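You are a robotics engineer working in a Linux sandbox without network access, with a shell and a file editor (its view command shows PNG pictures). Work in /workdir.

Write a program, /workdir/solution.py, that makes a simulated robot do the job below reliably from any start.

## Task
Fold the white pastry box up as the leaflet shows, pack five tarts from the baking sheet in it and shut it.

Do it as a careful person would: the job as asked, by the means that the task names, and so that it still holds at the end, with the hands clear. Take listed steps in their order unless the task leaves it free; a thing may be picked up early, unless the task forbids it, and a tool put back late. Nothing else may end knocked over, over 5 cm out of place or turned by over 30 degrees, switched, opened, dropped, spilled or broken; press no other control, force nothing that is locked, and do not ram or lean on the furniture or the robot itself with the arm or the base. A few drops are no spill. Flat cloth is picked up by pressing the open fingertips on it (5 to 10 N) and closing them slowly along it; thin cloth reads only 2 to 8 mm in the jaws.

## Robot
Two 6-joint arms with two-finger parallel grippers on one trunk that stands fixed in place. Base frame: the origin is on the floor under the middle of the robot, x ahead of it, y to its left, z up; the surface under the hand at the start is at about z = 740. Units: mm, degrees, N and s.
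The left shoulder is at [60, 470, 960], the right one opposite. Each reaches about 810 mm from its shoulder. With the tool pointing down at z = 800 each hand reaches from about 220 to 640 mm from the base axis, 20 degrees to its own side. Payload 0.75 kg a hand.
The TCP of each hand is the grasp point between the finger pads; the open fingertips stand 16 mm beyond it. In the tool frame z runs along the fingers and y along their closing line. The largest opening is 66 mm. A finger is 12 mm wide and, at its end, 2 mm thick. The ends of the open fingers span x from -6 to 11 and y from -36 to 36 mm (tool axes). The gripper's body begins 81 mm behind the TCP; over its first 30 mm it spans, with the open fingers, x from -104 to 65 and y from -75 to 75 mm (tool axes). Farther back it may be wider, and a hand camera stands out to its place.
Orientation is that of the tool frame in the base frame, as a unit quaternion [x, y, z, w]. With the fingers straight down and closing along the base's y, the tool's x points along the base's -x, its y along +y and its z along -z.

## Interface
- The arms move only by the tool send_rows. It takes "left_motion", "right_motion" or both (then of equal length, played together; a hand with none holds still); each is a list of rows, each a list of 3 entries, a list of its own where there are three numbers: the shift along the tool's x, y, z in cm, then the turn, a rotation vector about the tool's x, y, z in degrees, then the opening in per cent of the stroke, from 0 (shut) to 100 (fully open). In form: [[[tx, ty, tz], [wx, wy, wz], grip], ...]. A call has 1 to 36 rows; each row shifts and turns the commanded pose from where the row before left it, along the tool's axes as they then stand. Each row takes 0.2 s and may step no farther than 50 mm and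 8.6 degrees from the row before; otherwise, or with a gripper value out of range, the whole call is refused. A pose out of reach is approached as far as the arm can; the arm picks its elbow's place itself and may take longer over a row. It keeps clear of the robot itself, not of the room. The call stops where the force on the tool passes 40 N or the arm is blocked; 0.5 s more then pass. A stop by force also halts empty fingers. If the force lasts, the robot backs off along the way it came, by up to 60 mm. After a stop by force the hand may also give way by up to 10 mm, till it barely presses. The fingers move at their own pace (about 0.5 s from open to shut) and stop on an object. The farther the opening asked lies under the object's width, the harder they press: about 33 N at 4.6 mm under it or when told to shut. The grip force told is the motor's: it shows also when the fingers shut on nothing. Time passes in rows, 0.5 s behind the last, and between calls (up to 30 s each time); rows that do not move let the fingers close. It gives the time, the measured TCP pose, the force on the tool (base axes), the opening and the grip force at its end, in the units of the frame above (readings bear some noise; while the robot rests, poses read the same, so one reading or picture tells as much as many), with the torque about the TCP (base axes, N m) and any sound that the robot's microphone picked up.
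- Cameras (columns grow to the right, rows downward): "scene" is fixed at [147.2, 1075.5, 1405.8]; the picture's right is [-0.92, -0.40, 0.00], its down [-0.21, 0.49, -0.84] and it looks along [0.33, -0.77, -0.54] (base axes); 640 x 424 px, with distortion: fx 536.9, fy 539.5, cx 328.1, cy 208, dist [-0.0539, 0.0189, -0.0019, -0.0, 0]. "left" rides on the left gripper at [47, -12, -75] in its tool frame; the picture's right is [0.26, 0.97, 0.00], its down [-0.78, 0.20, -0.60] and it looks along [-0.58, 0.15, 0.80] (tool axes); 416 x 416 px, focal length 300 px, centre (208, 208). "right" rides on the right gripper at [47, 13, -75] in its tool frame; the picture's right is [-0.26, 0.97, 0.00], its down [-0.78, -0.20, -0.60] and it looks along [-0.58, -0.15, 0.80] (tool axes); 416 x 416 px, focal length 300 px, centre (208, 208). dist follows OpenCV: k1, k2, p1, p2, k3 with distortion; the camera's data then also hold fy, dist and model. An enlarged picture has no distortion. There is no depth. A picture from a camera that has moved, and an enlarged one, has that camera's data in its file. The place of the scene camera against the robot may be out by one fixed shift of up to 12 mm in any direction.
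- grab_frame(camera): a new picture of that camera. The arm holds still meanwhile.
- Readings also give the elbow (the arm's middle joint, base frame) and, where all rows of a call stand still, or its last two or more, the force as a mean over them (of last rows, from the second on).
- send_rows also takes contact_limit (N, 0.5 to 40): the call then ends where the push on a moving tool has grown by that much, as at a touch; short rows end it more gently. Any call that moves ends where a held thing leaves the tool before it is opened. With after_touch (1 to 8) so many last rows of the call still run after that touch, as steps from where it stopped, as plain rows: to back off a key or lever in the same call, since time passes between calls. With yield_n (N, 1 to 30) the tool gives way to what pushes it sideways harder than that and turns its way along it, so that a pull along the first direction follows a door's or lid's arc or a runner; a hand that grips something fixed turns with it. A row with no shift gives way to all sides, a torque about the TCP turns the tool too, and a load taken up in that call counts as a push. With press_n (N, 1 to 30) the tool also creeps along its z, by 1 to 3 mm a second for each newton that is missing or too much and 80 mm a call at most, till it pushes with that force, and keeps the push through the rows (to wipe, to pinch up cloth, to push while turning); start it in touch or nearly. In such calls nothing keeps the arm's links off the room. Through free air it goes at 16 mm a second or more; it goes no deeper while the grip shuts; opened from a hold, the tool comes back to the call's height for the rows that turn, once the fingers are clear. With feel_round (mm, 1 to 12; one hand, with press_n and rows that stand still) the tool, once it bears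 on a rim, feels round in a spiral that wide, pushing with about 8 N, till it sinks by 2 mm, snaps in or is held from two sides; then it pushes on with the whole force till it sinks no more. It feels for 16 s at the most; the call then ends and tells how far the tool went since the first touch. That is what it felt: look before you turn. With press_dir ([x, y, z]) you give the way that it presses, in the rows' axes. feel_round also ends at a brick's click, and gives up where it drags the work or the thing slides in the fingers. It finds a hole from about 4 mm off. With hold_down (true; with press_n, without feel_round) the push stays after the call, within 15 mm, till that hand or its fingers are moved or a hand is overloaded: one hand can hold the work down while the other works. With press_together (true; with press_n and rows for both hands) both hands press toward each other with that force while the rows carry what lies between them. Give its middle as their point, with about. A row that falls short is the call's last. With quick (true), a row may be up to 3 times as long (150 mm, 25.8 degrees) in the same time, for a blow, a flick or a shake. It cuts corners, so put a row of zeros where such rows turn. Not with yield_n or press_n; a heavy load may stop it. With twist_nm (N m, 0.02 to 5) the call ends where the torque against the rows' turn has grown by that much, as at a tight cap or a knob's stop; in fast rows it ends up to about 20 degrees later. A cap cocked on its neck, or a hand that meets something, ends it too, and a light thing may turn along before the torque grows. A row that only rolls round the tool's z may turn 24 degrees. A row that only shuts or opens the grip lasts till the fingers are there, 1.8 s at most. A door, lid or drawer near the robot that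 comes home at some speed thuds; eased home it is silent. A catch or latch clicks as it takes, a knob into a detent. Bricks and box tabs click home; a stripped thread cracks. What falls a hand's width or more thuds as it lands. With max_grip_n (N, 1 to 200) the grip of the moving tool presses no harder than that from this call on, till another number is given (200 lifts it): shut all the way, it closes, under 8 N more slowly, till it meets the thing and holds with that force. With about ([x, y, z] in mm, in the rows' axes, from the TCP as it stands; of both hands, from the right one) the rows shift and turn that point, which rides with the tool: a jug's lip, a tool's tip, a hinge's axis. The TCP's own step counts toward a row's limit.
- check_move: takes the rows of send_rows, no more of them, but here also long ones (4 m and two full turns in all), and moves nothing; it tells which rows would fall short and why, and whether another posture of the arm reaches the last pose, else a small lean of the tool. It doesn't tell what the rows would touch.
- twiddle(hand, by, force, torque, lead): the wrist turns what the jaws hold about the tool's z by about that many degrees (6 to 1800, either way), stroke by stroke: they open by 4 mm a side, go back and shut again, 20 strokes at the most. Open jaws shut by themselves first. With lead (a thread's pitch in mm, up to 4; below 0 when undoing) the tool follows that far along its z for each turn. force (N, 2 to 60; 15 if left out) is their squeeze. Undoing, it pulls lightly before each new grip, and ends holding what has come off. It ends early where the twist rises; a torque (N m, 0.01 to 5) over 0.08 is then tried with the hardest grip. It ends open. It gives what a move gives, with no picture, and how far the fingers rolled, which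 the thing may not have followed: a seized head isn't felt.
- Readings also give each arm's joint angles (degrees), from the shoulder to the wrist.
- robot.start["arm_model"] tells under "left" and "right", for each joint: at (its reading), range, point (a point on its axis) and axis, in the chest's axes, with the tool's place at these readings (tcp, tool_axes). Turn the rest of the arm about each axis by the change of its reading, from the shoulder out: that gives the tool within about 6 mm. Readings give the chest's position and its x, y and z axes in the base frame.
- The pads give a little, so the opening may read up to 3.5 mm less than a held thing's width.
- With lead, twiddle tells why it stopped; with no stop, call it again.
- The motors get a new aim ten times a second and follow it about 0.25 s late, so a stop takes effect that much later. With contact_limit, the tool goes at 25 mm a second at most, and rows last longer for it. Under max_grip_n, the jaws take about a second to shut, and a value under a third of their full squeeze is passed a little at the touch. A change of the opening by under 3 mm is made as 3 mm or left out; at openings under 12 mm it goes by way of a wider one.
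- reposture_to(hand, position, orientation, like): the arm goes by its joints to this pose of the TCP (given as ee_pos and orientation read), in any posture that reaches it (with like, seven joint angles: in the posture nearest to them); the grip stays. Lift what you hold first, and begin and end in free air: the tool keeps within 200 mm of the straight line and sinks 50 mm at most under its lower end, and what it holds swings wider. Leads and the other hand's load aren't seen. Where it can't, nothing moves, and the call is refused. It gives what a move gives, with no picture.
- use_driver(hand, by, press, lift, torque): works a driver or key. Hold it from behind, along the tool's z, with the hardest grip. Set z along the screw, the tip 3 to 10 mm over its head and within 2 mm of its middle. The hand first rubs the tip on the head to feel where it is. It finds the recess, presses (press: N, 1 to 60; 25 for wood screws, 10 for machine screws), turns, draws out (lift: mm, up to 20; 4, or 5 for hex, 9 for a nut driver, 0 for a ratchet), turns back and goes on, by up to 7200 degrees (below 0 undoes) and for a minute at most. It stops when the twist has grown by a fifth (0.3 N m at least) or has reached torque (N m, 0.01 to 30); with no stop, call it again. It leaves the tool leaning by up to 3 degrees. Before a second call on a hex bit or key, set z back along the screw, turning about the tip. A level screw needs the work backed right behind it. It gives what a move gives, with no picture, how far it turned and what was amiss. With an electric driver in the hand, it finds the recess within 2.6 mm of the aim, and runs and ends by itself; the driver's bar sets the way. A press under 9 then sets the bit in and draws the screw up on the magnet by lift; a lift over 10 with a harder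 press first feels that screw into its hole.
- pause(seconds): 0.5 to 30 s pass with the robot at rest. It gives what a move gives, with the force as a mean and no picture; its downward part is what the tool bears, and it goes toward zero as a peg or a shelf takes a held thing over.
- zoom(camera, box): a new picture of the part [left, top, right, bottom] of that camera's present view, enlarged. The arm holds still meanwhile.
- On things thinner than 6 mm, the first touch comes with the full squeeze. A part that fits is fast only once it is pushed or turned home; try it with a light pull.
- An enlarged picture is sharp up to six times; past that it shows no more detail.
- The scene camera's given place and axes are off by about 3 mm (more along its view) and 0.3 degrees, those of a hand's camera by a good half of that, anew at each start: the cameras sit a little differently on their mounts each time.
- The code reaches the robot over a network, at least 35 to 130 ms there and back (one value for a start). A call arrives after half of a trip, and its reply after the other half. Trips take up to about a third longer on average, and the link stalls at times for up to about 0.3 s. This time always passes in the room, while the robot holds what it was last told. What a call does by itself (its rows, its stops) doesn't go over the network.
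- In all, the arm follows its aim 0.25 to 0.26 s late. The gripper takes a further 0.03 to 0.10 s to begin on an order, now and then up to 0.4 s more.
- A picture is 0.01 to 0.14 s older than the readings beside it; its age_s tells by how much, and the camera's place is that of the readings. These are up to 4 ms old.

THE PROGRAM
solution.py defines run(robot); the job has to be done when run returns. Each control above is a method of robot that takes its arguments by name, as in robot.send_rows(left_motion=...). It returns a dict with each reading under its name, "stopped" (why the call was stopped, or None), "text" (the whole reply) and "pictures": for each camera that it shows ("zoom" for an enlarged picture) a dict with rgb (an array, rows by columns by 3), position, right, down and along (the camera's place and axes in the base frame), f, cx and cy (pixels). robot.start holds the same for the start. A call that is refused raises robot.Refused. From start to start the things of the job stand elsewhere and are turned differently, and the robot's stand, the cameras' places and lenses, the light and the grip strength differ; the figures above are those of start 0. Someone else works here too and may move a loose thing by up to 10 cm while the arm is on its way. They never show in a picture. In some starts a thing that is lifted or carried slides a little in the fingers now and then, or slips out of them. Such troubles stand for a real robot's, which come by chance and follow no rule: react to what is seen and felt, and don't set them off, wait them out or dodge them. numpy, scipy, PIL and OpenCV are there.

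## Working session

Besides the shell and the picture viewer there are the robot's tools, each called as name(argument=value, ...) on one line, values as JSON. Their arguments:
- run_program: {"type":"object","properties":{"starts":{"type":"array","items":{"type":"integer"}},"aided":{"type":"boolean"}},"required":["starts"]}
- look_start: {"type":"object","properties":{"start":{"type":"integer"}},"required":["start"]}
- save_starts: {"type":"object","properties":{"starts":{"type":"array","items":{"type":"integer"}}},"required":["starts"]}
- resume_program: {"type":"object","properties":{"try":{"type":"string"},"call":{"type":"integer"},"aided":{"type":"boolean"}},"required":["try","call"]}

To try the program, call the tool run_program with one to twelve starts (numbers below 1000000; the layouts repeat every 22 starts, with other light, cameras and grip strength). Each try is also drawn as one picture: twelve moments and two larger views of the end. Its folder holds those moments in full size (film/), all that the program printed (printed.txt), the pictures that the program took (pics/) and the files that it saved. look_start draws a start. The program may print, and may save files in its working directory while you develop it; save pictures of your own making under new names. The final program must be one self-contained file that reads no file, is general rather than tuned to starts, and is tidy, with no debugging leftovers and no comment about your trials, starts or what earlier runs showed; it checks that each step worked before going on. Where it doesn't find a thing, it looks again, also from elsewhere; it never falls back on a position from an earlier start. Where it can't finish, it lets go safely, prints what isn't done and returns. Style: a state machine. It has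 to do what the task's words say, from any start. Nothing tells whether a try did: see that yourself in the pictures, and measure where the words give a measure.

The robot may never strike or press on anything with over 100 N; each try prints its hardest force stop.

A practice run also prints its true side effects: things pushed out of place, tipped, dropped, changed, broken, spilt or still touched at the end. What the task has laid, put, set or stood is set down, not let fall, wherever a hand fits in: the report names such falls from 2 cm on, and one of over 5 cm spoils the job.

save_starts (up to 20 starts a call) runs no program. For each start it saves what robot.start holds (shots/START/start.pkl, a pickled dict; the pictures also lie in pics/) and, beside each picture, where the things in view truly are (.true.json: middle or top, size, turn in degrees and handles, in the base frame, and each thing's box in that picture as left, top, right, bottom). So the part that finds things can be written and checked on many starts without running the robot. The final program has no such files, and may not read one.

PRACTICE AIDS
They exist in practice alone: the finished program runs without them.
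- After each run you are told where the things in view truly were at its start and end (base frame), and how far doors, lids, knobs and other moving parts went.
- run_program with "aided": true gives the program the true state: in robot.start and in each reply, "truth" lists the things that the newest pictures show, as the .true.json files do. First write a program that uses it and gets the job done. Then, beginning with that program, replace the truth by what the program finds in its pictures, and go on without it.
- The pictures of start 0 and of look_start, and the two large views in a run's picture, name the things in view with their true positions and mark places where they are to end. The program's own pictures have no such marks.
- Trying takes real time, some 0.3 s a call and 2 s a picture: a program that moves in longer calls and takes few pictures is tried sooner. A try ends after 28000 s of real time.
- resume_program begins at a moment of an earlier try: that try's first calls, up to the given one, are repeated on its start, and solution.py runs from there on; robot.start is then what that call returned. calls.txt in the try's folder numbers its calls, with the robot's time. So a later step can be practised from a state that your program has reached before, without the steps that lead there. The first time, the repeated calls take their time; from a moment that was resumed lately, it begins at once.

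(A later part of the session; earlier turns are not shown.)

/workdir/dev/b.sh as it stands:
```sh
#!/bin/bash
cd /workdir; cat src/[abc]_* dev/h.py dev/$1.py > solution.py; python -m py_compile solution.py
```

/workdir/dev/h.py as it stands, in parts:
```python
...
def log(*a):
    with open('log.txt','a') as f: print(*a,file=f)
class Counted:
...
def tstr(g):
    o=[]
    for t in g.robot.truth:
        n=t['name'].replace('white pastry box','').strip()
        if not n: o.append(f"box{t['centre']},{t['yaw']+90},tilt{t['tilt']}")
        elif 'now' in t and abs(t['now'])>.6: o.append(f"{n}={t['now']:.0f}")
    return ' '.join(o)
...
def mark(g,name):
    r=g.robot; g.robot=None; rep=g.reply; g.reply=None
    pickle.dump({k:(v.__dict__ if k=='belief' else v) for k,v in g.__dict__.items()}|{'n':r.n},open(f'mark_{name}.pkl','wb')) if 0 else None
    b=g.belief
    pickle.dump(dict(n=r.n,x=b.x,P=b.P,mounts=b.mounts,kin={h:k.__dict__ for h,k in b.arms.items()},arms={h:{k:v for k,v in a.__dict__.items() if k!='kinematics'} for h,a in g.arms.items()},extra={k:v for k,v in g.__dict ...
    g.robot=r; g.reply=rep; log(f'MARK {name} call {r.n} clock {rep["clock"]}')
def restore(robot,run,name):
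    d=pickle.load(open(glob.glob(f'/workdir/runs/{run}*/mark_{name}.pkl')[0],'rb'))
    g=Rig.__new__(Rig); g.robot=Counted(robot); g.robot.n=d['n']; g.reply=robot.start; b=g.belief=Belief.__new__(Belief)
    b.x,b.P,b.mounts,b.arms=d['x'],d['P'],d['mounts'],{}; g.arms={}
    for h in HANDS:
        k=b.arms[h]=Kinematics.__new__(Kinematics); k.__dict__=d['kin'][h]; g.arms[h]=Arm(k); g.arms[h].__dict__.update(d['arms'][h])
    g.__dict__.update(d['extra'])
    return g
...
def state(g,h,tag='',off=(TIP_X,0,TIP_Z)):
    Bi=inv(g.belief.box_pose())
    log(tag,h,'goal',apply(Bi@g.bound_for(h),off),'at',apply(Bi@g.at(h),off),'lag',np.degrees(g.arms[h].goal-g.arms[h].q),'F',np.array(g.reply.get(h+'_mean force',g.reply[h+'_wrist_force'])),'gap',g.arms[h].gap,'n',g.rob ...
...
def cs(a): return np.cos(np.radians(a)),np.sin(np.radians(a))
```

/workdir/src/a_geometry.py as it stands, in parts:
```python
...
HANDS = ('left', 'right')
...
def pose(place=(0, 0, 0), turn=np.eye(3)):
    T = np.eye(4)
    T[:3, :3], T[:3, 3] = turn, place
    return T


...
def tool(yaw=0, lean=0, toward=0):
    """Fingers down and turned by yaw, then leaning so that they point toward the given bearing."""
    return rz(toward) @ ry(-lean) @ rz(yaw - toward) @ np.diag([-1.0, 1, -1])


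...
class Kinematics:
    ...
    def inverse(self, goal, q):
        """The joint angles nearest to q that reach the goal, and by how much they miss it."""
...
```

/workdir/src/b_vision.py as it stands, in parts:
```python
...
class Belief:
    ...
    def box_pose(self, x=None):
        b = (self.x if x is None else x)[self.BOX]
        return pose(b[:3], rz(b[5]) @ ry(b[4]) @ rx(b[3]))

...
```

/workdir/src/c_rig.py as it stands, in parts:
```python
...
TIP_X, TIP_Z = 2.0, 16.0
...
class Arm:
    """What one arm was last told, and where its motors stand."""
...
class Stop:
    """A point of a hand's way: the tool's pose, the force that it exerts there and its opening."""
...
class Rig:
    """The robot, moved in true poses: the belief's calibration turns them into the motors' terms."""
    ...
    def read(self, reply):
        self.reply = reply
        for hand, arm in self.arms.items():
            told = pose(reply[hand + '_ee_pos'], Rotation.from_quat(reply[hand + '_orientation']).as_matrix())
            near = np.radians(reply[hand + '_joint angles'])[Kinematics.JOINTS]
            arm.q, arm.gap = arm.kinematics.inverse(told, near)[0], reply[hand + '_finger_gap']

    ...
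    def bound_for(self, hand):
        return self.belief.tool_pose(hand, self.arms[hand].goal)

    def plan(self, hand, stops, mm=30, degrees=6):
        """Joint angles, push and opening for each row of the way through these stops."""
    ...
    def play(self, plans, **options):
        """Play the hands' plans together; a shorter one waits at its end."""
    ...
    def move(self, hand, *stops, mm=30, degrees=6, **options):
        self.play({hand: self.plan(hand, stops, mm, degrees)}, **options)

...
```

View /workdir/dev/v.png

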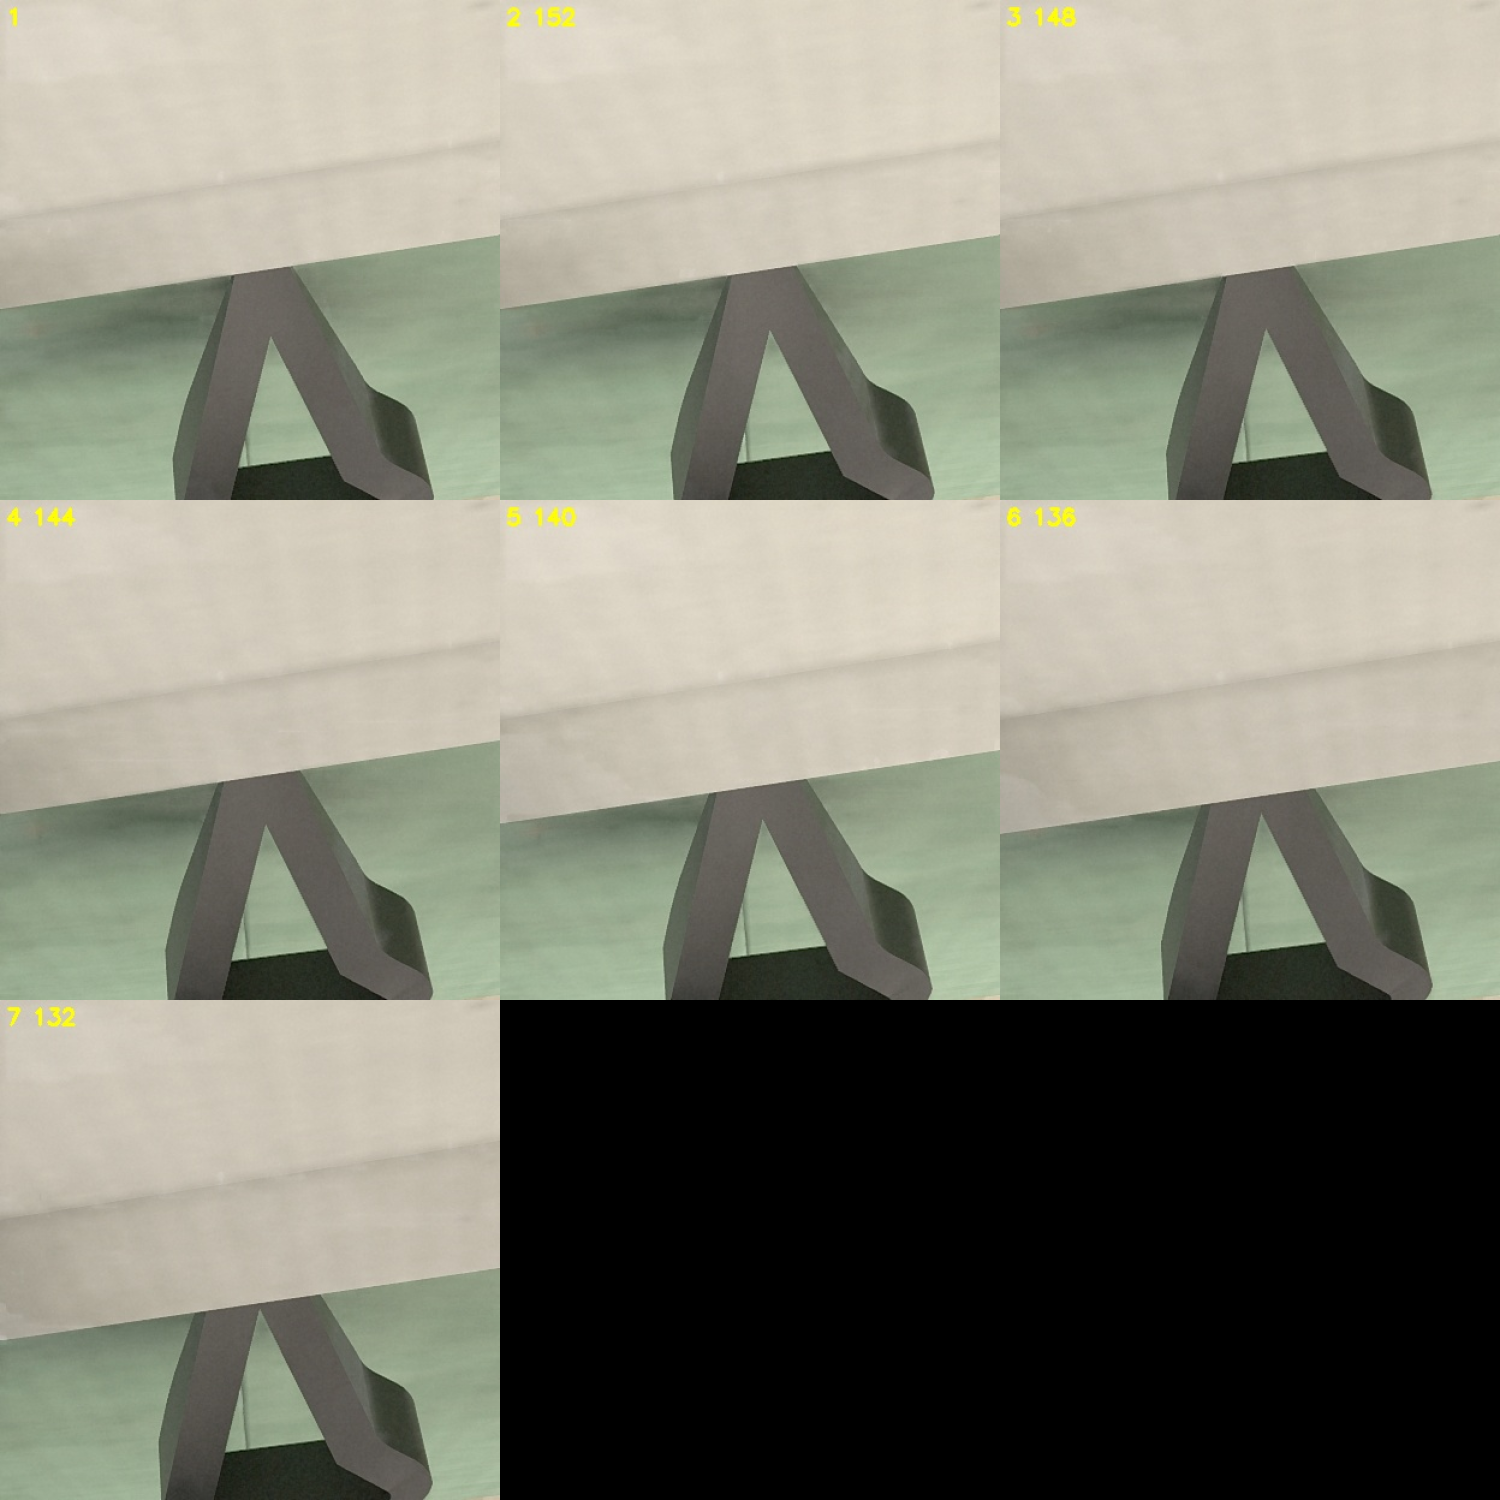

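```bash
cd /workdir && cat > dev/e6.py <<'EOF'
def tr(g,tag=''):
    g.robot.grab_frame(camera='scene'); log('   ',tag,tstr(g))
def run(robot):
    g=restore(robot,'011','w'); b=g.belief
    b.x[b.BOX][[0,1,5]]+=(2,-5,-1)
    def tip(p,R,y=0,F=(0,0,0),o=None):
        B=b.box_pose(); return Stop(B@pose(np.array(p)-R@np.array([TIP_X,y,TIP_Z]),R),B[:3,:3]@np.array(F,float),o)
    R=tool(0,50,-90); o=(TIP_X,34,TIP_Z)
    g.move('left',tip((0,158,15),R,34))
    g.move('left',tip((0,156,-1),R,34),tip((0,132,-1),R,34),mm=3); state(g,'left','',o)
    def arc(a,r,f=0): c,s=cs(a); return tip((0,99+r*c,r*s),R,34,(0,-f*c,-f*s))
    for top,wait in ((45,0),(45,10),(70,0),(90,0),(90,0),(90,15),(110,0),(130,0),(130,15),(150,0)):
        g.move('left',*[arc(a-3,30) for a in range(10,top+1,5)],mm=6); state(g,'left',top,o)
        if wait: g.robot.pause(seconds=wait)
        tr(g,top)
        g.move('left',*[arc(a,30) for a in range(top,15,-10)],arc(10,36),mm=8); tr(g,'free')
        if top==70: mark(g,'w70')
    g.robot.pause(seconds=25); tr(g,'later'); mark(g,'w')
EOF
dev/b.sh e6
```

```text
(no output)
```

resume_program(try="011_start12", call=73, aided=true)

```text
start 12: the program ran to its end; ended at 274 s after 47 calls; force stops 0; side effects: tart box is still touched; picture: runs/014_start12/film.png
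truly, at the start (base frame, mm): white pastry box middle [340.0, 175.0, 741.0], turned -84.0 degrees; tart middle [380.0, -123.0, 753.0], turned -108.0 degrees; white pastry box inside top [342.0, 176.0, 743.0], turned -84.0 degrees; tart middle [440.0, -69.0, 753.0], turned 172.0 degrees; tart middle [464.0, -156.0, 753.0], turned -148.0 degrees; tart middle [523.0, -102.0, 753.0], turned 132.0 degrees; tart middle [404.0, -209.0, 753.0], turned -68.0 degrees; white pastry box back wall middle [437.0, 185.0, 741.0], turned to -0.0 degrees (shut 90.0, open 0.0); white pastry box left back ear middle [424.0, 306.0, 741.0], turned to 0.0 degrees (shut 90.0, open 0.0); white pastry box lid middle [528.0, 194.0, 741.0], turned to -0.0 degrees (shut 90.0, open 0.0); white pastry box left side middle [329.0, 296.0, 741.0], turned to 0.0 degrees (shut 90.0, open 0.0); white pastry box right back ear middle [448.0, 64.0, 741.0], turned to 0.0 degrees (shut 90.0, open 0.0); white pastry box left lid wing middle [520.0, 305.0, 741.0], turned to 0.0 degrees (shut 90.0, open 0.0); white pastry box right side middle [352.0, 54.0, 741.0], turned to 0.0 degrees (shut 90.0, open 0.0); white pastry box front wall middle [244.0, 166.0, 741.0], turned to -0.0 degrees (shut 90.0, open 0.0); white pastry box right lid wing middle [541.0, 83.0, 741.0], turned to 0.0 degrees (shut 90.0, open 0.0)
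truly, at the end (base frame, mm): white pastry box middle [347.0, 168.0, 741.0], turned -87.0 degrees; tart middle [380.0, -123.0, 753.0], turned -108.0 degrees; white pastry box inside top [348.0, 168.0, 743.0], turned -87.0 degrees; tart middle [440.0, -69.0, 753.0], turned 172.0 degrees; tart middle [464.0, -156.0, 753.0], turned -148.0 degrees; tart middle [523.0, -102.0, 753.0], turned 132.0 degrees; tart middle [404.0, -209.0, 753.0], turned -68.0 degrees; white pastry box left side middle [342.0, 271.0, 764.0], turned to 78.4 degrees (shut 90.0, open 0.0); white pastry box right side middle [352.0, 46.0, 742.0], turned to 1.2 degrees (shut 90.0, open 0.0); white pastry box left front ear middle [243.0, 267.0, 763.0], turned to -0.6 degrees (shut 90.0, open 0.0); white pastry box left back ear middle [438.0, 276.0, 763.0], turned to -0.8 degrees (shut 90.0, open 0.0); white pastry box right back ear middle [448.0, 51.0, 742.0], turned to 0.0 degrees (shut 90.0, open 0.0); white pastry box front wall middle [250.0, 164.0, 742.0], turned to 0.1 degrees (shut 90.0, open 0.0); white pastry box back wall middle [443.0, 172.0, 741.0], turned to 0.0 degrees (shut 90.0, open 0.0); white pastry box right front ear middle [253.0, 42.0, 742.0], turned to 0.0 degrees (shut 90.0, open 0.0); white pastry box wall top middle [224.0, 162.0, 742.0], turned to -0.0 degrees (shut 90.0, open 0.0)
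truly, parts that move: white pastry box back wall turns from 90 (shut) to 0 (open) degrees: -0 at the start, -0 to 0.6 on the way, 0 at the end; white pastry box left back ear turns from 90 (shut) to 0 (open) degrees: 0 at the start, -9.6 to 0.1 on the way, -0.8 at the end; white pastry box lid turns from 90 (shut) to 0 (open) degrees: -0 at the start, -0 to -0 on the way, -0 at the end; white pastry box left side turns from 90 (shut) to 0 (open) degrees: 0 at the start, 0 to 139.6 on the way, 78.4 at the end; white pastry box right back ear turns from 90 (shut) to 0 (open) degrees: 0 at the start, 0 to 0.1 on the way, 0 at the end; white pastry box left lid wing turns from 90 (shut) to 0 (open) degrees: 0 at the start, 0 to 0 on the way, 0 at the end; white pastry box right side turns from 90 (shut) to 0 (open) degrees: 0 at the start, 0 to 1.9 on the way, 1.2 at the end; white pastry box front wall turns from 90 (shut) to 0 (open) degrees: -0 at the start, -0 to 0.2 on the way, 0.1 at the end
```

```bash
cd /workdir && cat runs/014*/log.txt
```

```text
 left goal [ -0. 132.  -1.] at [  0.5 131.9  -0.7] lag [-0.1  0.1 -0.4 -1.2  0.2  0.5] F [-5.5  4.   3.5] gap 66.0 n 75
45 left goal [ -0.  121.3  20.1] at [  0.7 125.6  20.3] lag [ 0.5  0.5 -0.5 -0.2  0.6  0.1] F [  5.    4.7 -11. ] gap 66.0 n 76
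    45 box[342.0, 170.0, 745.0],5.0,tilt2 left side=33 right side=2
    free box[342.0, 170.0, 741.0],5.0,tilt0 left side=23 right side=1
45 left goal [ -0.  121.3  20.1] at [ -1.4 123.4  19.9] lag [ 0.2  0.2 -0.4  0.2  0.2 -0.2] F [  4.    2.9 -12.1] gap 66.0 n 80
    45 box[342.0, 170.0, 744.0],5.0,tilt2 left side=37 right side=2
    free box[342.0, 170.0, 741.0],5.0,tilt0 left side=23 right side=1
70 left goal [ -0.  110.7  27.6] at [  1.5 114.5  27.2] lag [ 0.5  0.3 -0.4 -0.4  0.6  0. ] F [ 0.1  7.  -9.5] gap 66.0 n 85
    70 box[343.0, 169.0, 744.0],4.0,tilt1 left side=57 right side=2
    free box[343.0, 169.0, 741.0],4.0,tilt0 left side=26 right side=1
MARK w70 call 88 clock 155.5
90 left goal [ -0.  100.6  30. ] at [  1.1 102.7  30.3] lag [ 0.3  0.3 -0.3 -0.3  0.4 -0.4] F [ 1.   5.7 -9.1] gap 66.0 n 89
    90 box[345.0, 169.0, 742.0],4.0,tilt0 left side=83 right side=1
    free box[345.0, 169.0, 741.0],4.0,tilt0 left side=41 right side=1
90 left goal [ -0.  100.6  30. ] at [ -1.3 102.1  30.6] lag [-0.   0.5 -0.4 -0.1  0.5 -0.6] F [-1.9  5.3 -6.8] gap 66.0 n 93
    90 box[345.0, 169.0, 741.0],3.0,tilt0 left side=84 right side=1
    free box[345.0, 168.0, 741.0],3.0,tilt0 left side=44 right side=1
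90 left goal [ -0.  100.6  30. ] at [ -1.1 101.6  30.9] lag [ 0.1  0.4 -0.2  0.3  0.1 -0.8] F [-2.6  5.5 -8. ] gap 66.0 n 97
    90 box[346.0, 168.0, 741.0],3.0,tilt0 left side=86 right side=1
    free box[346.0, 168.0, 741.0],3.0,tilt0 left side=50 right side=1
110 left goal [-0.  90.2 28.7] at [ 1.4 92.7 29. ] lag [ 0.3  0.3 -0.2 -0.2  0.4 -0.3] F [-4.5  6.6  4.2] gap 66.0 n 102
    110 box[346.0, 168.0, 741.0],3.0,tilt0 left side=100 right side=1
    free box[346.0, 168.0, 741.0],3.0,tilt0 left side=54 right side=1
130 left goal [-0. 81. 24.] at [ 2.1 82.3 25.5] lag [ 0.3  0.3 -0.2 -0.4  0.1  0.2] F [-3.6  5.9  6. ] gap 66.0 n 106
    130 box[346.0, 168.0, 741.0],3.0,tilt0 left side=122 right side=1
    free box[346.0, 168.0, 741.0],3.0,tilt0 left side=63 right side=1
130 left goal [-0. 81. 24.] at [ 0.6 82.  25.7] lag [ 0.2  0.4 -0.1  0.3 -0.  -0.9] F [-5.   5.4  5.5] gap 66.0 n 110
    130 box[347.0, 168.0, 741.0],3.0,tilt0 left side=125 right side=1
    free box[347.0, 168.0, 741.0],3.0,tilt0 left side=74 right side=1
150 left goal [-0.  73.9 16.3] at [-0.4 74.5 19.8] lag [ 0.1  0.8 -0.3  0.2  0.  -1. ] F [-7.4  6.4 13.7] gap 65.3 n 115
    150 box[347.0, 168.0, 741.0],3.0,tilt0 left side=140 right side=1 left front ear=-10 left back ear=-10
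    free box[347.0, 168.0, 741.0],3.0,tilt0 left side=78 right side=1 left back ear=-1
    later box[347.0, 168.0, 741.0],3.0,tilt0 left side=78 right side=1 left back ear=-1
MARK w call 120 clock 248.2
```

```bash
cd /workdir && cat >> dev/h.py <<'EOF'
def tr(g,tag=''):
    r=g.robot.grab_frame(camera='scene'); log('   ',tag,'t',r.get('clock'),tstr(g))
EOF
cat > dev/e6.py <<'EOF'
def run(robot):
    g=restore(robot,'014','w70'); b=g.belief
    def tip(p,R,y=0,F=(0,0,0),o=None):
        B=b.box_pose(); return Stop(B@pose(np.array(p)-R@np.array([TIP_X,y,TIP_Z]),R),B[:3,:3]@np.array(F,float),o)
    R=tool(0,50,-90); o=(TIP_X,34,TIP_Z)
    def arc(a,r,f=0): c,s=cs(a); return tip((0,99+r*c,r*s),R,34,(0,-f*c,-f*s))
    for top,wait in ((110,0),(110,10),(110,20),(110,60),(110,120)):
        g.move('left',*[arc(a-3,30) for a in range(20,top+1,10)],mm=8); tr(g,top)
        while wait: g.robot.pause(seconds=min(30,wait)); wait-=min(30,wait); tr(g,'wait')
        g.move('left',arc(60,30),arc(20,36),mm=20); tr(g,'free')
    g.robot.pause(seconds=30); tr(g,'later'); mark(g,'w')
EOF
dev/b.sh e6
```

```text
(no output)
```

resume_program(try="014_start12", call=88, aided=true)

```text
start 12: the program ran to its end; ended at 425 s after 38 calls; force stops 0; side effects: tart box is still touched; picture: runs/015_start12/film.png
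truly, at the start (base frame, mm): white pastry box middle [340.0, 175.0, 741.0], turned -84.0 degrees; tart middle [380.0, -123.0, 753.0], turned -108.0 degrees; white pastry box inside top [342.0, 176.0, 743.0], turned -84.0 degrees; tart middle [440.0, -69.0, 753.0], turned 172.0 degrees; tart middle [464.0, -156.0, 753.0], turned -148.0 degrees; tart middle [523.0, -102.0, 753.0], turned 132.0 degrees; tart middle [404.0, -209.0, 753.0], turned -68.0 degrees; white pastry box back wall middle [437.0, 185.0, 741.0], turned to -0.0 degrees (shut 90.0, open 0.0); white pastry box left back ear middle [424.0, 306.0, 741.0], turned to 0.0 degrees (shut 90.0, open 0.0); white pastry box lid middle [528.0, 194.0, 741.0], turned to -0.0 degrees (shut 90.0, open 0.0); white pastry box left side middle [329.0, 296.0, 741.0], turned to 0.0 degrees (shut 90.0, open 0.0); white pastry box right back ear middle [448.0, 64.0, 741.0], turned to 0.0 degrees (shut 90.0, open 0.0); white pastry box left lid wing middle [520.0, 305.0, 741.0], turned to 0.0 degrees (shut 90.0, open 0.0); white pastry box right side middle [352.0, 54.0, 741.0], turned to 0.0 degrees (shut 90.0, open 0.0); white pastry box front wall middle [244.0, 166.0, 741.0], turned to -0.0 degrees (shut 90.0, open 0.0); white pastry box right lid wing middle [541.0, 83.0, 741.0], turned to 0.0 degrees (shut 90.0, open 0.0)
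truly, at the end (base frame, mm): white pastry box middle [345.0, 168.0, 741.0], turned -86.0 degrees; tart middle [380.0, -123.0, 753.0], turned -108.0 degrees; white pastry box inside top [347.0, 168.0, 743.0], turned -86.0 degrees; tart middle [440.0, -69.0, 753.0], turned 172.0 degrees; tart middle [464.0, -156.0, 753.0], turned -148.0 degrees; tart middle [523.0, -102.0, 753.0], turned 132.0 degrees; tart middle [404.0, -209.0, 753.0], turned -68.0 degrees; white pastry box left side middle [338.0, 278.0, 762.0], turned to 62.0 degrees (shut 90.0, open 0.0); white pastry box right side middle [353.0, 47.0, 742.0], turned to 1.1 degrees (shut 90.0, open 0.0); white pastry box left front ear middle [239.0, 271.0, 761.0], turned to 0.0 degrees (shut 90.0, open 0.0); white pastry box left back ear middle [434.0, 284.0, 761.0], turned to 0.1 degrees (shut 90.0, open 0.0); white pastry box right back ear middle [449.0, 53.0, 742.0], turned to 0.0 degrees (shut 90.0, open 0.0); white pastry box front wall middle [248.0, 162.0, 742.0], turned to 0.1 degrees (shut 90.0, open 0.0); white pastry box right front ear middle [254.0, 41.0, 742.0], turned to 0.0 degrees (shut 90.0, open 0.0); white pastry box back wall middle [442.0, 174.0, 741.0], turned to 0.0 degrees (shut 90.0, open 0.0); white pastry box wall top middle [223.0, 160.0, 742.0], turned to -0.0 degrees (shut 90.0, open 0.0)
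truly, parts that move: white pastry box back wall turns from 90 (shut) to 0 (open) degrees: -0 at the start, -0 to 0.6 on the way, 0 at the end; white pastry box left back ear turns from 90 (shut) to 0 (open) degrees: 0 at the start, 0 to 0.1 on the way, 0.1 at the end; white pastry box lid turns from 90 (shut) to 0 (open) degrees: -0 at the start, -0 to -0 on the way, -0 at the end; white pastry box left side turns from 90 (shut) to 0 (open) degrees: 0 at the start, 0 to 105.8 on the way, 62 at the end; white pastry box right back ear turns from 90 (shut) to 0 (open) degrees: 0 at the start, 0 to 0.1 on the way, 0 at the end; white pastry box left lid wing turns from 90 (shut) to 0 (open) degrees: 0 at the start, 0 to 0 on the way, 0 at the end; white pastry box right side turns from 90 (shut) to 0 (open) degrees: 0 at the start, 0 to 1.9 on the way, 1.1 at the end; white pastry box front wall turns from 90 (shut) to 0 (open) degrees: -0 at the start, -0 to 0.2 on the way, 0.1 at the end
```

```bash
cd /workdir && cat runs/015*/log.txt; ls -l --time-style=full-iso runs/015*/ runs/015*/pics | head -50
```

```text
    110 t None box[344.0, 169.0, 741.0],4.0,tilt0 left side=100 right side=1
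    free t None box[344.0, 169.0, 741.0],4.0,tilt0 left side=50 right side=1
    110 t None box[344.0, 169.0, 741.0],4.0,tilt0 left side=102 right side=1
    wait t None box[344.0, 169.0, 741.0],4.0,tilt0 left side=104 right side=1
    free t None box[344.0, 169.0, 741.0],4.0,tilt0 left side=61 right side=1
    110 t None box[344.0, 169.0, 741.0],4.0,tilt0 left side=103 right side=1
    wait t None box[344.0, 169.0, 741.0],4.0,tilt0 left side=105 right side=1
    free t None box[344.0, 169.0, 741.0],4.0,tilt0 left side=62 right side=1
    110 t None box[345.0, 169.0, 741.0],4.0,tilt0 left side=103 right side=1
    wait t None box[345.0, 169.0, 741.0],4.0,tilt0 left side=105 right side=1
    wait t None box[345.0, 168.0, 741.0],4.0,tilt0 left side=105 right side=1
    free t None box[345.0, 168.0, 741.0],4.0,tilt0 left side=62 right side=1
    110 t None box[345.0, 168.0, 741.0],4.0,tilt0 left side=104 right side=1
    wait t None box[345.0, 168.0, 741.0],4.0,tilt0 left side=106 right side=1
    wait t None box[345.0, 168.0, 741.0],4.0,tilt0 left side=106 right side=1
    wait t None box[345.0, 168.0, 741.0],4.0,tilt0 left side=106 right side=1
    wait t None box[345.0, 168.0, 741.0],4.0,tilt0 left side=106 right side=1
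    free t None box[345.0, 168.0, 741.0],4.0,tilt0 left side=62 right side=1
    later t None box[345.0, 168.0, 741.0],4.0,tilt0 left side=62 right side=1
MARK w call 126 clock 394.0
runs/015_start12/:
total 1344
-rw-r--r-- 1 agent agent    2532 1970-01-01 00:00:00.000000000 +0000 calls.txt
drwxr-xr-x 2 agent agent    4096 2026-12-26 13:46:38.084972784 +0000 film
-rw-r--r-- 1 agent agent 1289045 1970-01-01 00:00:00.000000000 +0000 film.png
-rw-r--r-- 1 agent agent    1500 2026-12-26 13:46:00.413171793 +0000 log.txt
-rw-r--r-- 1 agent agent   29807 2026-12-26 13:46:00.413171793 +0000 mark_w.pkl
drwxr-xr-x 2 agent agent    4096 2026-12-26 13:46:00.396773164 +0000 pics
-rw-r--r-- 1 agent agent       0 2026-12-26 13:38:08.433794995 +0000 printed.txt
-rw-r--r-- 1 agent agent   34064 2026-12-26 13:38:08.100625335 +0000 solution.py

runs/015_start12/pics:
total 6560
-rw-r--r-- 1 agent agent    273 1970-01-01 00:00:00.000000000 +0000 112_scene.json
-rw-r--r-- 1 agent agent 330965 1970-01-01 00:00:00.000000000 +0000 112_scene.png
-rw-r--r-- 1 agent agent    273 1970-01-01 00:00:00.000000000 +0000 114_scene.json
-rw-r--r-- 1 agent agent 330912 1970-01-01 00:00:00.000000000 +0000 114_scene.png
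-rw-r--r-- 1 agent agent    273 1970-01-01 00:00:00.000000000 +0000 116_scene.json
-rw-r--r-- 1 agent agent 331128 1970-01-01 00:00:00.000000000 +0000 116_scene.png
-rw-r--r-- 1 agent agent    273 1970-01-01 00:00:00.000000000 +0000 118_scene.json
-rw-r--r-- 1 agent agent 330949 1970-01-01 00:00:00.000000000 +0000 118_scene.png
-rw-r--r-- 1 agent agent    273 1970-01-01 00:00:00.000000000 +0000 121_scene.json
-rw-r--r-- 1 agent agent 330377 1970-01-01 00:00:00.000000000 +0000 121_scene.png
-rw-r--r-- 1 agent agent    273 1970-01-01 00:00:00.000000000 +0000 123_scene.json
-rw-r--r-- 1 agent agent 330719 1970-01-01 00:00:00.000000000 +0000 123_scene.png
-rw-r--r-- 1 agent agent    273 1970-01-01 00:00:00.000000000 +0000 125_scene.json
-rw-r--r-- 1 agent agent 330872 1970-01-01 00:00:00.000000000 +0000 125_scene.png
-rw-r--r-- 1 agent agent    273 1970-01-01 00:00:00.000000000 +0000 128_scene.json
-rw-r--r-- 1 agent agent 331033 1970-01-01 00:00:00.000000000 +0000 128_scene.png
-rw-r--r-- 1 agent agent    273 1970-01-01 00:00:00.000000000 +0000 130_scene.json
-rw-r--r-- 1 agent agent 330784 1970-01-01 00:00:00.000000000 +0000 130_scene.png
-rw-r--r-- 1 agent agent    273 1970-01-01 00:00:00.000000000 +0000 132_scene.json
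-rw-r--r-- 1 agent agent 330990 1970-01-01 00:00:00.000000000 +0000 132_scene.png
-rw-r--r-- 1 agent agent    273 1970-01-01 00:00:00.000000000 +0000 135_scene.json
-rw-r--r-- 1 agent agent 331041 1970-01-01 00:00:00.000000000 +0000 135_scene.png
-rw-r--r-- 1 agent agent    273 1970-01-01 00:00:00.000000000 +0000 138_scene.json
-rw-r--r-- 1 agent agent 331054 1970-01-01 00:00:00.000000000 +0000 138_scene.png
-rw-r--r-- 1 agent agent    273 1970-01-01 00:00:00.000000000 +0000 140_scene.json
-rw-r--r-- 1 agent agent 331147 1970-01-01 00:00:00.000000000 +0000 140_scene.png
-rw-r--r-- 1 agent agent    273 1970-01-01 00:00:00.000000000 +0000 142_scene.json
-rw-r--r-- 1 agent agent 330970 1970-01-01 00:00:00.000000000 +0000 142_scene.png
-rw-r--r-- 1 agent agent    273 1970-01-01 00:00:00.000000000 +0000 145_scene.json
-rw-r--r-- 1 agent agent 330810 1970-01-01 00:00:00.000000000 +0000 145_scene.png
-rw-r--r-- 1 agent agent    273 1970-01-01 00:00:00.000000000 +0000 148_scene.json
-rw-r--r-- 1 agent agent 330994 1970-01-01 00:00:00.000000000 +0000 148_scene.png
-rw-r--r-- 1 agent agent    273 1970-01-01 00:00:00.000000000 +0000 151_scene.json
-rw-r--r-- 1 agent agent 331343 1970-01-01 00:00:00.000000000 +0000 151_scene.png
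-rw-r--r-- 1 agent agent    273 1970-01-01 00:00:00.000000000 +0000 154_scene.json
-rw-r--r-- 1 agent agent 330696 1970-01-01 00:00:00.000000000 +0000 154_scene.png
-rw-r--r-- 1 agent agent    273 1970-01-01 00:00:00.000000000 +0000 156_scene.json
```

```bash
cd /workdir
cat > dev/e7.py <<'EOF'
def run(robot):
    g=Rig(Counted(robot)); b=g.belief; rng=np.random.default_rng(1); D=[]
    for h,s in (('left',1),('right',-1)):
        T=pose([330,s*250,950],tool(0)); a=g.arms[h]
        r=g.robot.reposture_to(hand=h,position=T[:3,3].tolist(),orientation=Rotation.from_matrix(T[:3,:3]).as_quat().tolist())
        g.read(r); a.aim=T; a.goal=a.kinematics.inverse(T,a.q)[0]; a.led=a.goal.copy(); log(r['text'])
    _row=Arm.row_to
    for a in g.arms.values(): a.hist=[]
    def row_to(s,q,p,o):
        r=_row(s,q,p,o); s.hist.append(s.led+s.SAG+s.slack*s.DRAG); return r
    Arm.row_to=row_to
    def rec(kind):
        D.append({h:dict(kind=kind,goal=a.goal.copy(),q=a.q.copy(),hist=np.array(a.hist),F=g.reply[h+'_wrist_force'],clock=g.reply['clock']) for h,a in g.arms.items()})
        for a in g.arms.values(): a.hist=[]
        pickle.dump((D,{h:a.kinematics.__dict__ for h,a in g.arms.items()}),open('d.pkl','wb'))
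    for i in range(14):
        plans={}; Ts={}
        for h,s in (('left',1),('right',-1)):
            while h not in plans:
                T=pose([rng.uniform(280,430),s*rng.uniform(170,260),rng.uniform(850,920)],tool(rng.uniform(-60,60),rng.uniform(0,45),-s*rng.uniform(0,110)))
                try: plans[h]=g.plan(h,[T],40,7.5); Ts[h]=T
                except Trouble: pass
        g.play(plans); rec('far')
        for k in range(3):
            g.play({h:g.plan(h,[pose(rng.normal(0,(6,3,1.5)[k],3))@g.bound_for(h)],5,2) for h in HANDS}); rec(k)
EOF
dev/b.sh e7
```

```text
(no output)
```

run_program(starts=[12,0,5], aided=true)

```text
start 12: the program ran to its end; ended at 84 s after 58 calls; force stops 0; side effects: none; picture: runs/016_start12/film.png
truly, at the start (base frame, mm): white pastry box middle [340.0, 175.0, 741.0], turned -84.0 degrees; tart middle [380.0, -123.0, 753.0], turned -108.0 degrees; white pastry box inside top [342.0, 176.0, 743.0], turned -84.0 degrees; tart middle [440.0, -69.0, 753.0], turned 172.0 degrees; tart middle [464.0, -156.0, 753.0], turned -148.0 degrees; tart middle [523.0, -102.0, 753.0], turned 132.0 degrees; tart middle [404.0, -209.0, 753.0], turned -68.0 degrees; white pastry box back wall middle [437.0, 185.0, 741.0], turned to -0.0 degrees (shut 90.0, open 0.0); white pastry box left back ear middle [424.0, 306.0, 741.0], turned to 0.0 degrees (shut 90.0, open 0.0); white pastry box lid middle [528.0, 194.0, 741.0], turned to -0.0 degrees (shut 90.0, open 0.0); white pastry box left side middle [329.0, 296.0, 741.0], turned to 0.0 degrees (shut 90.0, open 0.0); white pastry box right back ear middle [448.0, 64.0, 741.0], turned to 0.0 degrees (shut 90.0, open 0.0); white pastry box left lid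 wing middle [520.0, 305.0, 741.0], turned to 0.0 degrees (shut 90.0, open 0.0); white pastry box right side middle [352.0, 54.0, 741.0], turned to 0.0 degrees (shut 90.0, open 0.0); white pastry box front wall middle [244.0, 166.0, 741.0], turned to -0.0 degrees (shut 90.0, open 0.0); white pastry box right lid wing middle [541.0, 83.0, 741.0], turned to 0.0 degrees (shut 90.0, open 0.0)
truly, at the end (base frame, mm): white pastry box middle [340.0, 175.0, 741.0], turned -84.0 degrees; tart middle [380.0, -123.0, 753.0], turned -108.0 degrees; white pastry box inside top [342.0, 176.0, 743.0], turned -84.0 degrees; tart middle [440.0, -69.0, 753.0], turned 172.0 degrees; tart middle [464.0, -156.0, 753.0], turned -148.0 degrees; tart middle [523.0, -102.0, 753.0], turned 132.0 degrees; tart middle [404.0, -209.0, 753.0], turned -68.0 degrees; baking sheet middle [437.0, -126.0, 744.0], turned 132.0 degrees; white pastry box back wall middle [437.0, 185.0, 741.0], turned to -0.0 degrees (shut 90.0, open 0.0); white pastry box left side middle [329.0, 296.0, 741.0], turned to 0.0 degrees (shut 90.0, open 0.0); white pastry box left back ear middle [424.0, 306.0, 741.0], turned to 0.0 degrees (shut 90.0, open 0.0); white pastry box front wall middle [244.0, 166.0, 741.0], turned to -0.0 degrees (shut 90.0, open 0.0); white pastry box right side middle [352.0, 54.0, 741.0], turned to 0.0 degrees (shut 90.0, open 0.0); white pastry box right back ear middle [448.0, 64.0, 741.0], turned to 0.0 degrees (shut 90.0, open 0.0); white pastry box lid middle [528.0, 194.0, 741.0], turned to -0.0 degrees (shut 90.0, open 0.0); white pastry box wall top middle [218.0, 163.0, 741.0], turned to -0.0 degrees (shut 90.0, open 0.0)
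truly, parts that move: white pastry box back wall turns from 90 (shut) to 0 (open) degrees: -0 at the start, -0 to -0 on the way, -0 at the end; white pastry box left back ear turns from 90 (shut) to 0 (open) degrees: 0 at the start, 0 to 0 on the way, 0 at the end; white pastry box lid turns from 90 (shut) to 0 (open) degrees: -0 at the start, -0 to -0 on the way, -0 at the end; white pastry box left side turns from 90 (shut) to 0 (open) degrees: 0 at the start, 0 to 0 on the way, 0 at the end; white pastry box right back ear turns from 90 (shut) to 0 (open) degrees: 0 at the start, 0 to 0 on the way, 0 at the end; white pastry box left lid wing turns from 90 (shut) to 0 (open) degrees: 0 at the start, 0 to 0 on the way, 0 at the end; white pastry box right side turns from 90 (shut) to 0 (open) degrees: 0 at the start, 0 to 0 on the way, 0 at the end; white pastry box front wall turns from 90 (shut) to 0 (open) degrees: -0 at the start, -0 to -0 on the way, -0 at the end

start 0: the program ran to its end; ended at 85 s after 58 calls; force stops 0; side effects: none; picture: runs/016_start0/film.png
truly, at the start (base frame, mm): white pastry box middle [317.0, 130.0, 741.0], turned -100.0 degrees; tart middle [375.0, -88.0, 753.0], turned -27.0 degrees; white pastry box inside top [319.0, 130.0, 743.0], turned -100.0 degrees; tart middle [314.0, -153.0, 753.0], turned -67.0 degrees; tart middle [299.0, -65.0, 753.0], turned -107.0 degrees; tart middle [452.0, -112.0, 753.0], turned 53.0 degrees; tart middle [390.0, -177.0, 753.0], turned 13.0 degrees; white pastry box back wall middle [413.0, 113.0, 741.0], turned to -0.0 degrees (shut 90.0, open 0.0); white pastry box right side middle [296.0, 10.0, 741.0], turned to 0.0 degrees (shut 90.0, open 0.0); white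 pastry box right back ear middle [391.0, -6.0, 741.0], turned to 0.0 degrees (shut 90.0, open 0.0); white pastry box front wall middle [222.0, 147.0, 741.0], turned to -0.0 degrees (shut 90.0, open 0.0); white pastry box wall top middle [197.0, 151.0, 741.0], turned to -0.0 degrees (shut 90.0, open 0.0); white pastry box right front ear middle [198.0, 28.0, 741.0], turned to -0.0 degrees (shut 90.0, open 0.0); white pastry box left side middle [339.0, 250.0, 741.0], turned to 0.0 degrees (shut 90.0, open 0.0); white pastry box lid middle [503.0, 97.0, 741.0], turned to -0.0 degrees (shut 90.0, open 0.0); white pastry box left back ear middle [433.0, 233.0, 741.0], turned to 0.0 degrees (shut 90.0, open 0.0)
truly, at the end (base frame, mm): white pastry box middle [317.0, 130.0, 741.0], turned -100.0 degrees; tart middle [375.0, -88.0, 753.0], turned -27.0 degrees; white pastry box inside top [319.0, 130.0, 743.0], turned -100.0 degrees; tart middle [314.0, -153.0, 753.0], turned -67.0 degrees; tart middle [299.0, -65.0, 753.0], turned -107.0 degrees; tart middle [452.0, -112.0, 753.0], turned 53.0 degrees; tart middle [390.0, -177.0, 753.0], turned 13.0 degrees; baking sheet middle [364.0, -127.0, 744.0], turned -107.0 degrees; white pastry box left back ear middle [433.0, 233.0, 741.0], turned to 0.0 degrees (shut 90.0, open 0.0); white pastry box left side middle [339.0, 250.0, 741.0], turned to 0.0 degrees (shut 90.0, open 0.0); white pastry box back wall middle [413.0, 113.0, 741.0], turned to -0.0 degrees (shut 90.0, open 0.0); white pastry box left lid wing middle [525.0, 206.0, 741.0], turned to 0.0 degrees (shut 90.0, open 0.0); white pastry box right back ear middle [391.0, -6.0, 741.0], turned to 0.0 degrees (shut 90.0, open 0.0); white pastry box lid middle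 [503.0, 97.0, 741.0], turned to -0.0 degrees (shut 90.0, open 0.0); white pastry box left front ear middle [241.0, 267.0, 741.0], turned to -0.0 degrees (shut 90.0, open 0.0); white pastry box front wall middle [222.0, 147.0, 741.0], turned to -0.0 degrees (shut 90.0, open 0.0)
truly, parts that move: white pastry box back wall turns from 90 (shut) to 0 (open) degrees: -0 at the start, -0 to -0 on the way, -0 at the end; white pastry box right side turns from 90 (shut) to 0 (open) degrees: 0 at the start, 0 to 0 on the way, 0 at the end; white pastry box right back ear turns from 90 (shut) to 0 (open) degrees: 0 at the start, 0 to 0 on the way, 0 at the end; white pastry box front wall turns from 90 (shut) to 0 (open) degrees: -0 at the start, -0 to -0 on the way, -0 at the end; white pastry box wall top turns from 90 (shut) to 0 (open) degrees: -0 at the start, -0 to -0 on the way, -0 at the end; white pastry box right front ear turns from 90 (shut) to 0 (open) degrees: -0 at the start, -0 to -0 on the way, -0 at the end; white pastry box left side turns from 90 (shut) to 0 (open) degrees: 0 at the start, 0 to 0 on the way, 0 at the end; white pastry box lid turns from 90 (shut) to 0 (open) degrees: -0 at the start, -0 to -0 on the way, -0 at the end

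start 5: the program ran to its end; ended at 83 s after 58 calls; force stops 0; side effects: none; picture: runs/016_start5/film.png
truly, at the start (base frame, mm): white pastry box middle [396.0, 208.0, 741.0], turned -77.0 degrees; tart middle [370.0, -147.0, 753.0], turned -7.0 degrees; white pastry box inside top [398.0, 208.0, 743.0], turned -77.0 degrees; tart middle [286.0, -117.0, 753.0], turned -47.0 degrees; tart middle [428.0, -92.0, 753.0], turned 73.0 degrees; tart middle [402.0, -7.0, 753.0], turned 113.0 degrees; tart middle [344.0, -62.0, 753.0], turned 33.0 degrees; white pastry box front wall middle [302.0, 186.0, 741.0], turned to -0.0 degrees (shut 90.0, open 0.0); white pastry box wall top middle [277.0, 180.0, 741.0], turned to -0.0 degrees (shut 90.0, open 0.0); white pastry box right front ear middle [327.0, 67.0, 741.0], turned to -0.0 degrees (shut 90.0, open 0.0); white pastry box inner wall middle [252.0, 174.0, 741.0], turned to 0.0 degrees (shut 90.0, open 0.0); white pastry box right side middle [424.0, 89.0, 741.0], turned to 0.0 degrees (shut 90.0, open 0.0); baking sheet middle [371.0, -91.0, 744.0], turned -47.0 degrees; white pastry box left front ear middle [271.0, 303.0, 741.0], turned to -0.0 degrees (shut 90.0, open 0.0); white pastry box back wall middle [490.0, 230.0, 741.0], turned to -0.0 degrees (shut 90.0, open 0.0); white pastry box right back ear middle [517.0, 112.0, 741.0], turned to 0.0 degrees (shut 90.0, open 0.0)
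truly, at the end (base frame, mm): white pastry box middle [396.0, 208.0, 741.0], turned -77.0 degrees; tart middle [370.0, -147.0, 753.0], turned -7.0 degrees; white pastry box inside top [398.0, 208.0, 743.0], turned -77.0 degrees; tart middle [286.0, -117.0, 753.0], turned -47.0 degrees; tart middle [428.0, -92.0, 753.0], turned 73.0 degrees; tart middle [402.0, -7.0, 753.0], turned 113.0 degrees; tart middle [344.0, -62.0, 753.0], turned 33.0 degrees; baking sheet middle [371.0, -91.0, 744.0], turned -47.0 degrees; white pastry box front wall middle [302.0, 186.0, 741.0], turned to -0.0 degrees (shut 90.0, open 0.0); white pastry box wall top middle [277.0, 180.0, 741.0], turned to -0.0 degrees (shut 90.0, open 0.0); white pastry box right side middle [424.0, 89.0, 741.0], turned to 0.0 degrees (shut 90.0, open 0.0); white pastry box back wall middle [490.0, 230.0, 741.0], turned to -0.0 degrees (shut 90.0, open 0.0); white pastry box inner wall middle [252.0, 174.0, 741.0], turned to 0.0 degrees (shut 90.0, open 0.0); white pastry box left side middle [368.0, 326.0, 741.0], turned to 0.0 degrees (shut 90.0, open 0.0); white pastry box right front ear middle [327.0, 67.0, 741.0], turned to -0.0 degrees (shut 90.0, open 0.0); white pastry box left front ear middle [271.0, 303.0, 741.0], turned to -0.0 degrees (shut 90.0, open 0.0)
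truly, parts that move: white pastry box front wall turns from 90 (shut) to 0 (open) degrees: -0 at the start, -0 to -0 on the way, -0 at the end; white pastry box wall top turns from 90 (shut) to 0 (open) degrees: -0 at the start, -0 to -0 on the way, -0 at the end; white pastry box right front ear turns from 90 (shut) to 0 (open) degrees: -0 at the start, -0 to -0 on the way, -0 at the end; white pastry box inner wall turns from 90 (shut) to 0 (open) degrees: 0 at the start, 0 to 0 on the way, 0 at the end; white pastry box right side turns from 90 (shut) to 0 (open) degrees: 0 at the start, 0 to 0 on the way, 0 at the end; white pastry box left front ear turns from 90 (shut) to 0 (open) degrees: -0 at the start, -0 to -0 on the way, -0 at the end; white pastry box back wall turns from 90 (shut) to 0 (open) degrees: -0 at the start, -0 to -0 on the way, -0 at the end; white pastry box right back ear turns from 90 (shut) to 0 (open) degrees: 0 at the start, 0 to 0 on the way, 0 at the end
```

```bash
cd /workdir; ls -l --time-style=full-iso runs/01[678]*/{log.txt,solution.py}; head -30 runs/016*/log.txt
```

```text
-rw-r--r-- 1 agent agent  1395 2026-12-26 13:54:28.164989965 +0000 runs/016_start0/log.txt
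-rw-r--r-- 1 agent agent 34848 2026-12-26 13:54:24.738810613 +0000 runs/016_start0/solution.py
-rw-r--r-- 1 agent agent  1396 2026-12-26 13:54:28.608989981 +0000 runs/016_start12/log.txt
-rw-r--r-- 1 agent agent 34848 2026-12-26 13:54:24.777306480 +0000 runs/016_start12/solution.py
-rw-r--r-- 1 agent agent  1404 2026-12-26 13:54:29.640990019 +0000 runs/016_start5/log.txt
-rw-r--r-- 1 agent agent 34848 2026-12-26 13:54:25.703215765 +0000 runs/016_start5/solution.py
==> runs/016_start0/log.txt <==
clock: 1.6
left_ee_pos: [328.8, 250.7, 941.7]
left_orientation: [0.0, 1.0, 0.011, -0.011]
left_wrist_force: [6.7, -5.7, 0.7]
left_ft_torque: [0.21, 0.17, -0.05]
left_finger_gap: 66.0
left_grip_force: 0.0
left_joint angles: [39.3, 3.1, 0.0, 109.4, -0.1, 69.2, 39.3]
left_elbow: [119.0, 422.1, 1256.0]
right_ee_pos: [357.8, -214.5, 1059.3]
right_orientation: [-0.001, 1.0, -0.004, -0.006]
right_wrist_force: [1.5, 1.9, 1.5]
right_ft_torque: [-0.09, -0.06, 0.0]
right_finger_gap: 66.0
right_grip_force: 0.0
right_joint angles: [40.6, 6.9, 0.0, 81.5, 0.1, 92.5, 40.4]
right_elbow: [132.0, -408.1, 1250.9]
chest position: [0.0, 0.0, 960.0]
chest axes: [[1.0, 0.0, 0.0], [0.0, 1.0, 0.0], [0.0, 0.0, 1.0]]
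clock: 3.0
left_ee_pos: [328.5, 250.9, 941.5]
left_orientation: [0.0, 1.0, 0.01, -0.011]
left_wrist_force: [7.0, -6.2, 0.2]
left_ft_torque: [0.21, 0.2, -0.02]
left_finger_gap: 66.0
left_grip_force: 0.0
left_joint angles: [39.3, 3.0, 0.0, 109.5, -0.1, 69.2, 39.3]
left_elbow: [118.0, 422.1, 1256.1]
right_ee_pos: [329.2, -249.9, 941.3]
right_orientation: [-0.002, 1.0, -0.007, -0.01]

==> runs/016_start12/log.txt <==
clock: 1.4
left_ee_pos: [330.1, 251.8, 942.0]
left_orientation: [0.002, 1.0, 0.008, -0.01]
left_wrist_force: [7.4, -5.1, 0.0]
left_ft_torque: [0.17, 0.16, -0.03]
left_finger_gap: 66.0
left_grip_force: 0.1
left_joint angles: [38.9, 3.0, 0.0, 109.5, 0.0, 69.0, 38.7]
left_elbow: [118.0, 422.9, 1256.2]
right_ee_pos: [321.5, -145.3, 1031.3]
right_orientation: [-0.002, 1.0, -0.006, -0.004]
right_wrist_force: [0.6, 0.9, 0.3]
right_ft_torque: [0.0, 0.06, -0.02]
right_finger_gap: 66.0
right_grip_force: 0.1
right_joint angles: [51.2, 11.9, 0.0, 80.1, 0.0, 88.9, 50.9]
right_elbow: [135.0, -376.2, 1241.0]
chest position: [0.1, 0.1, 959.8]
chest axes: [[1.0, 0.0, 0.0], [0.0, 1.0, 0.0], [0.0, 0.0, 1.0]]
clock: 2.8
left_ee_pos: [329.8, 251.9, 941.8]
left_orientation: [0.003, 1.0, 0.008, -0.01]
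left_wrist_force: [7.3, -4.7, -0.3]
left_ft_torque: [0.2, 0.18, -0.01]
left_finger_gap: 66.0
left_grip_force: 0.0
left_joint angles: [39.0, 2.9, 0.0, 109.6, 0.0, 68.9, 38.7]
left_elbow: [118.2, 423.1, 1257.2]
right_ee_pos: [328.6, -249.7, 941.2]
right_orientation: [0.001, 1.0, -0.01, -0.011]

==> runs/016_start5/log.txt <==
clock: 1.3
left_ee_pos: [329.2, 250.1, 942.1]
left_orientation: [0.001, 1.0, 0.009, -0.01]
left_wrist_force: [7.2, -6.0, 0.2]
left_ft_torque: [0.12, 0.15, 0.02]
left_finger_gap: 65.9
left_grip_force: 0.1
left_joint angles: [39.3, 3.1, 0.0, 109.3, 0.0, 69.1, 39.2]
left_elbow: [119.0, 422.0, 1256.2]
right_ee_pos: [327.0, -130.9, 1029.5]
right_orientation: [-0.002, 1.0, -0.004, -0.005]
right_wrist_force: [-2.9, -3.3, -1.7]
right_ft_torque: [0.11, -0.17, 0.01]
right_finger_gap: 65.9
right_grip_force: 0.0
right_joint angles: [51.7, 14.9, 0.0, 76.2, 0.2, 89.8, 51.5]
right_elbow: [142.8, -364.1, 1235.0]
chest position: [-0.1, -0.1, 960.0]
chest axes: [[1.0, 0.0, 0.0], [0.0, 1.0, 0.0], [0.0, 0.0, 1.0]]
clock: 2.7
left_ee_pos: [328.4, 250.5, 941.9]
left_orientation: [0.001, 1.0, 0.009, -0.01]
left_wrist_force: [7.5, -5.4, 0.0]
left_ft_torque: [0.13, 0.16, -0.02]
left_finger_gap: 65.9
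left_grip_force: 0.1
left_joint angles: [39.3, 3.0, 0.0, 109.6, 0.0, 69.0, 39.2]
left_elbow: [118.2, 422.0, 1255.8]
right_ee_pos: [328.8, -250.0, 941.8]
right_orientation: [-0.001, 1.0, -0.008, -0.01]
```

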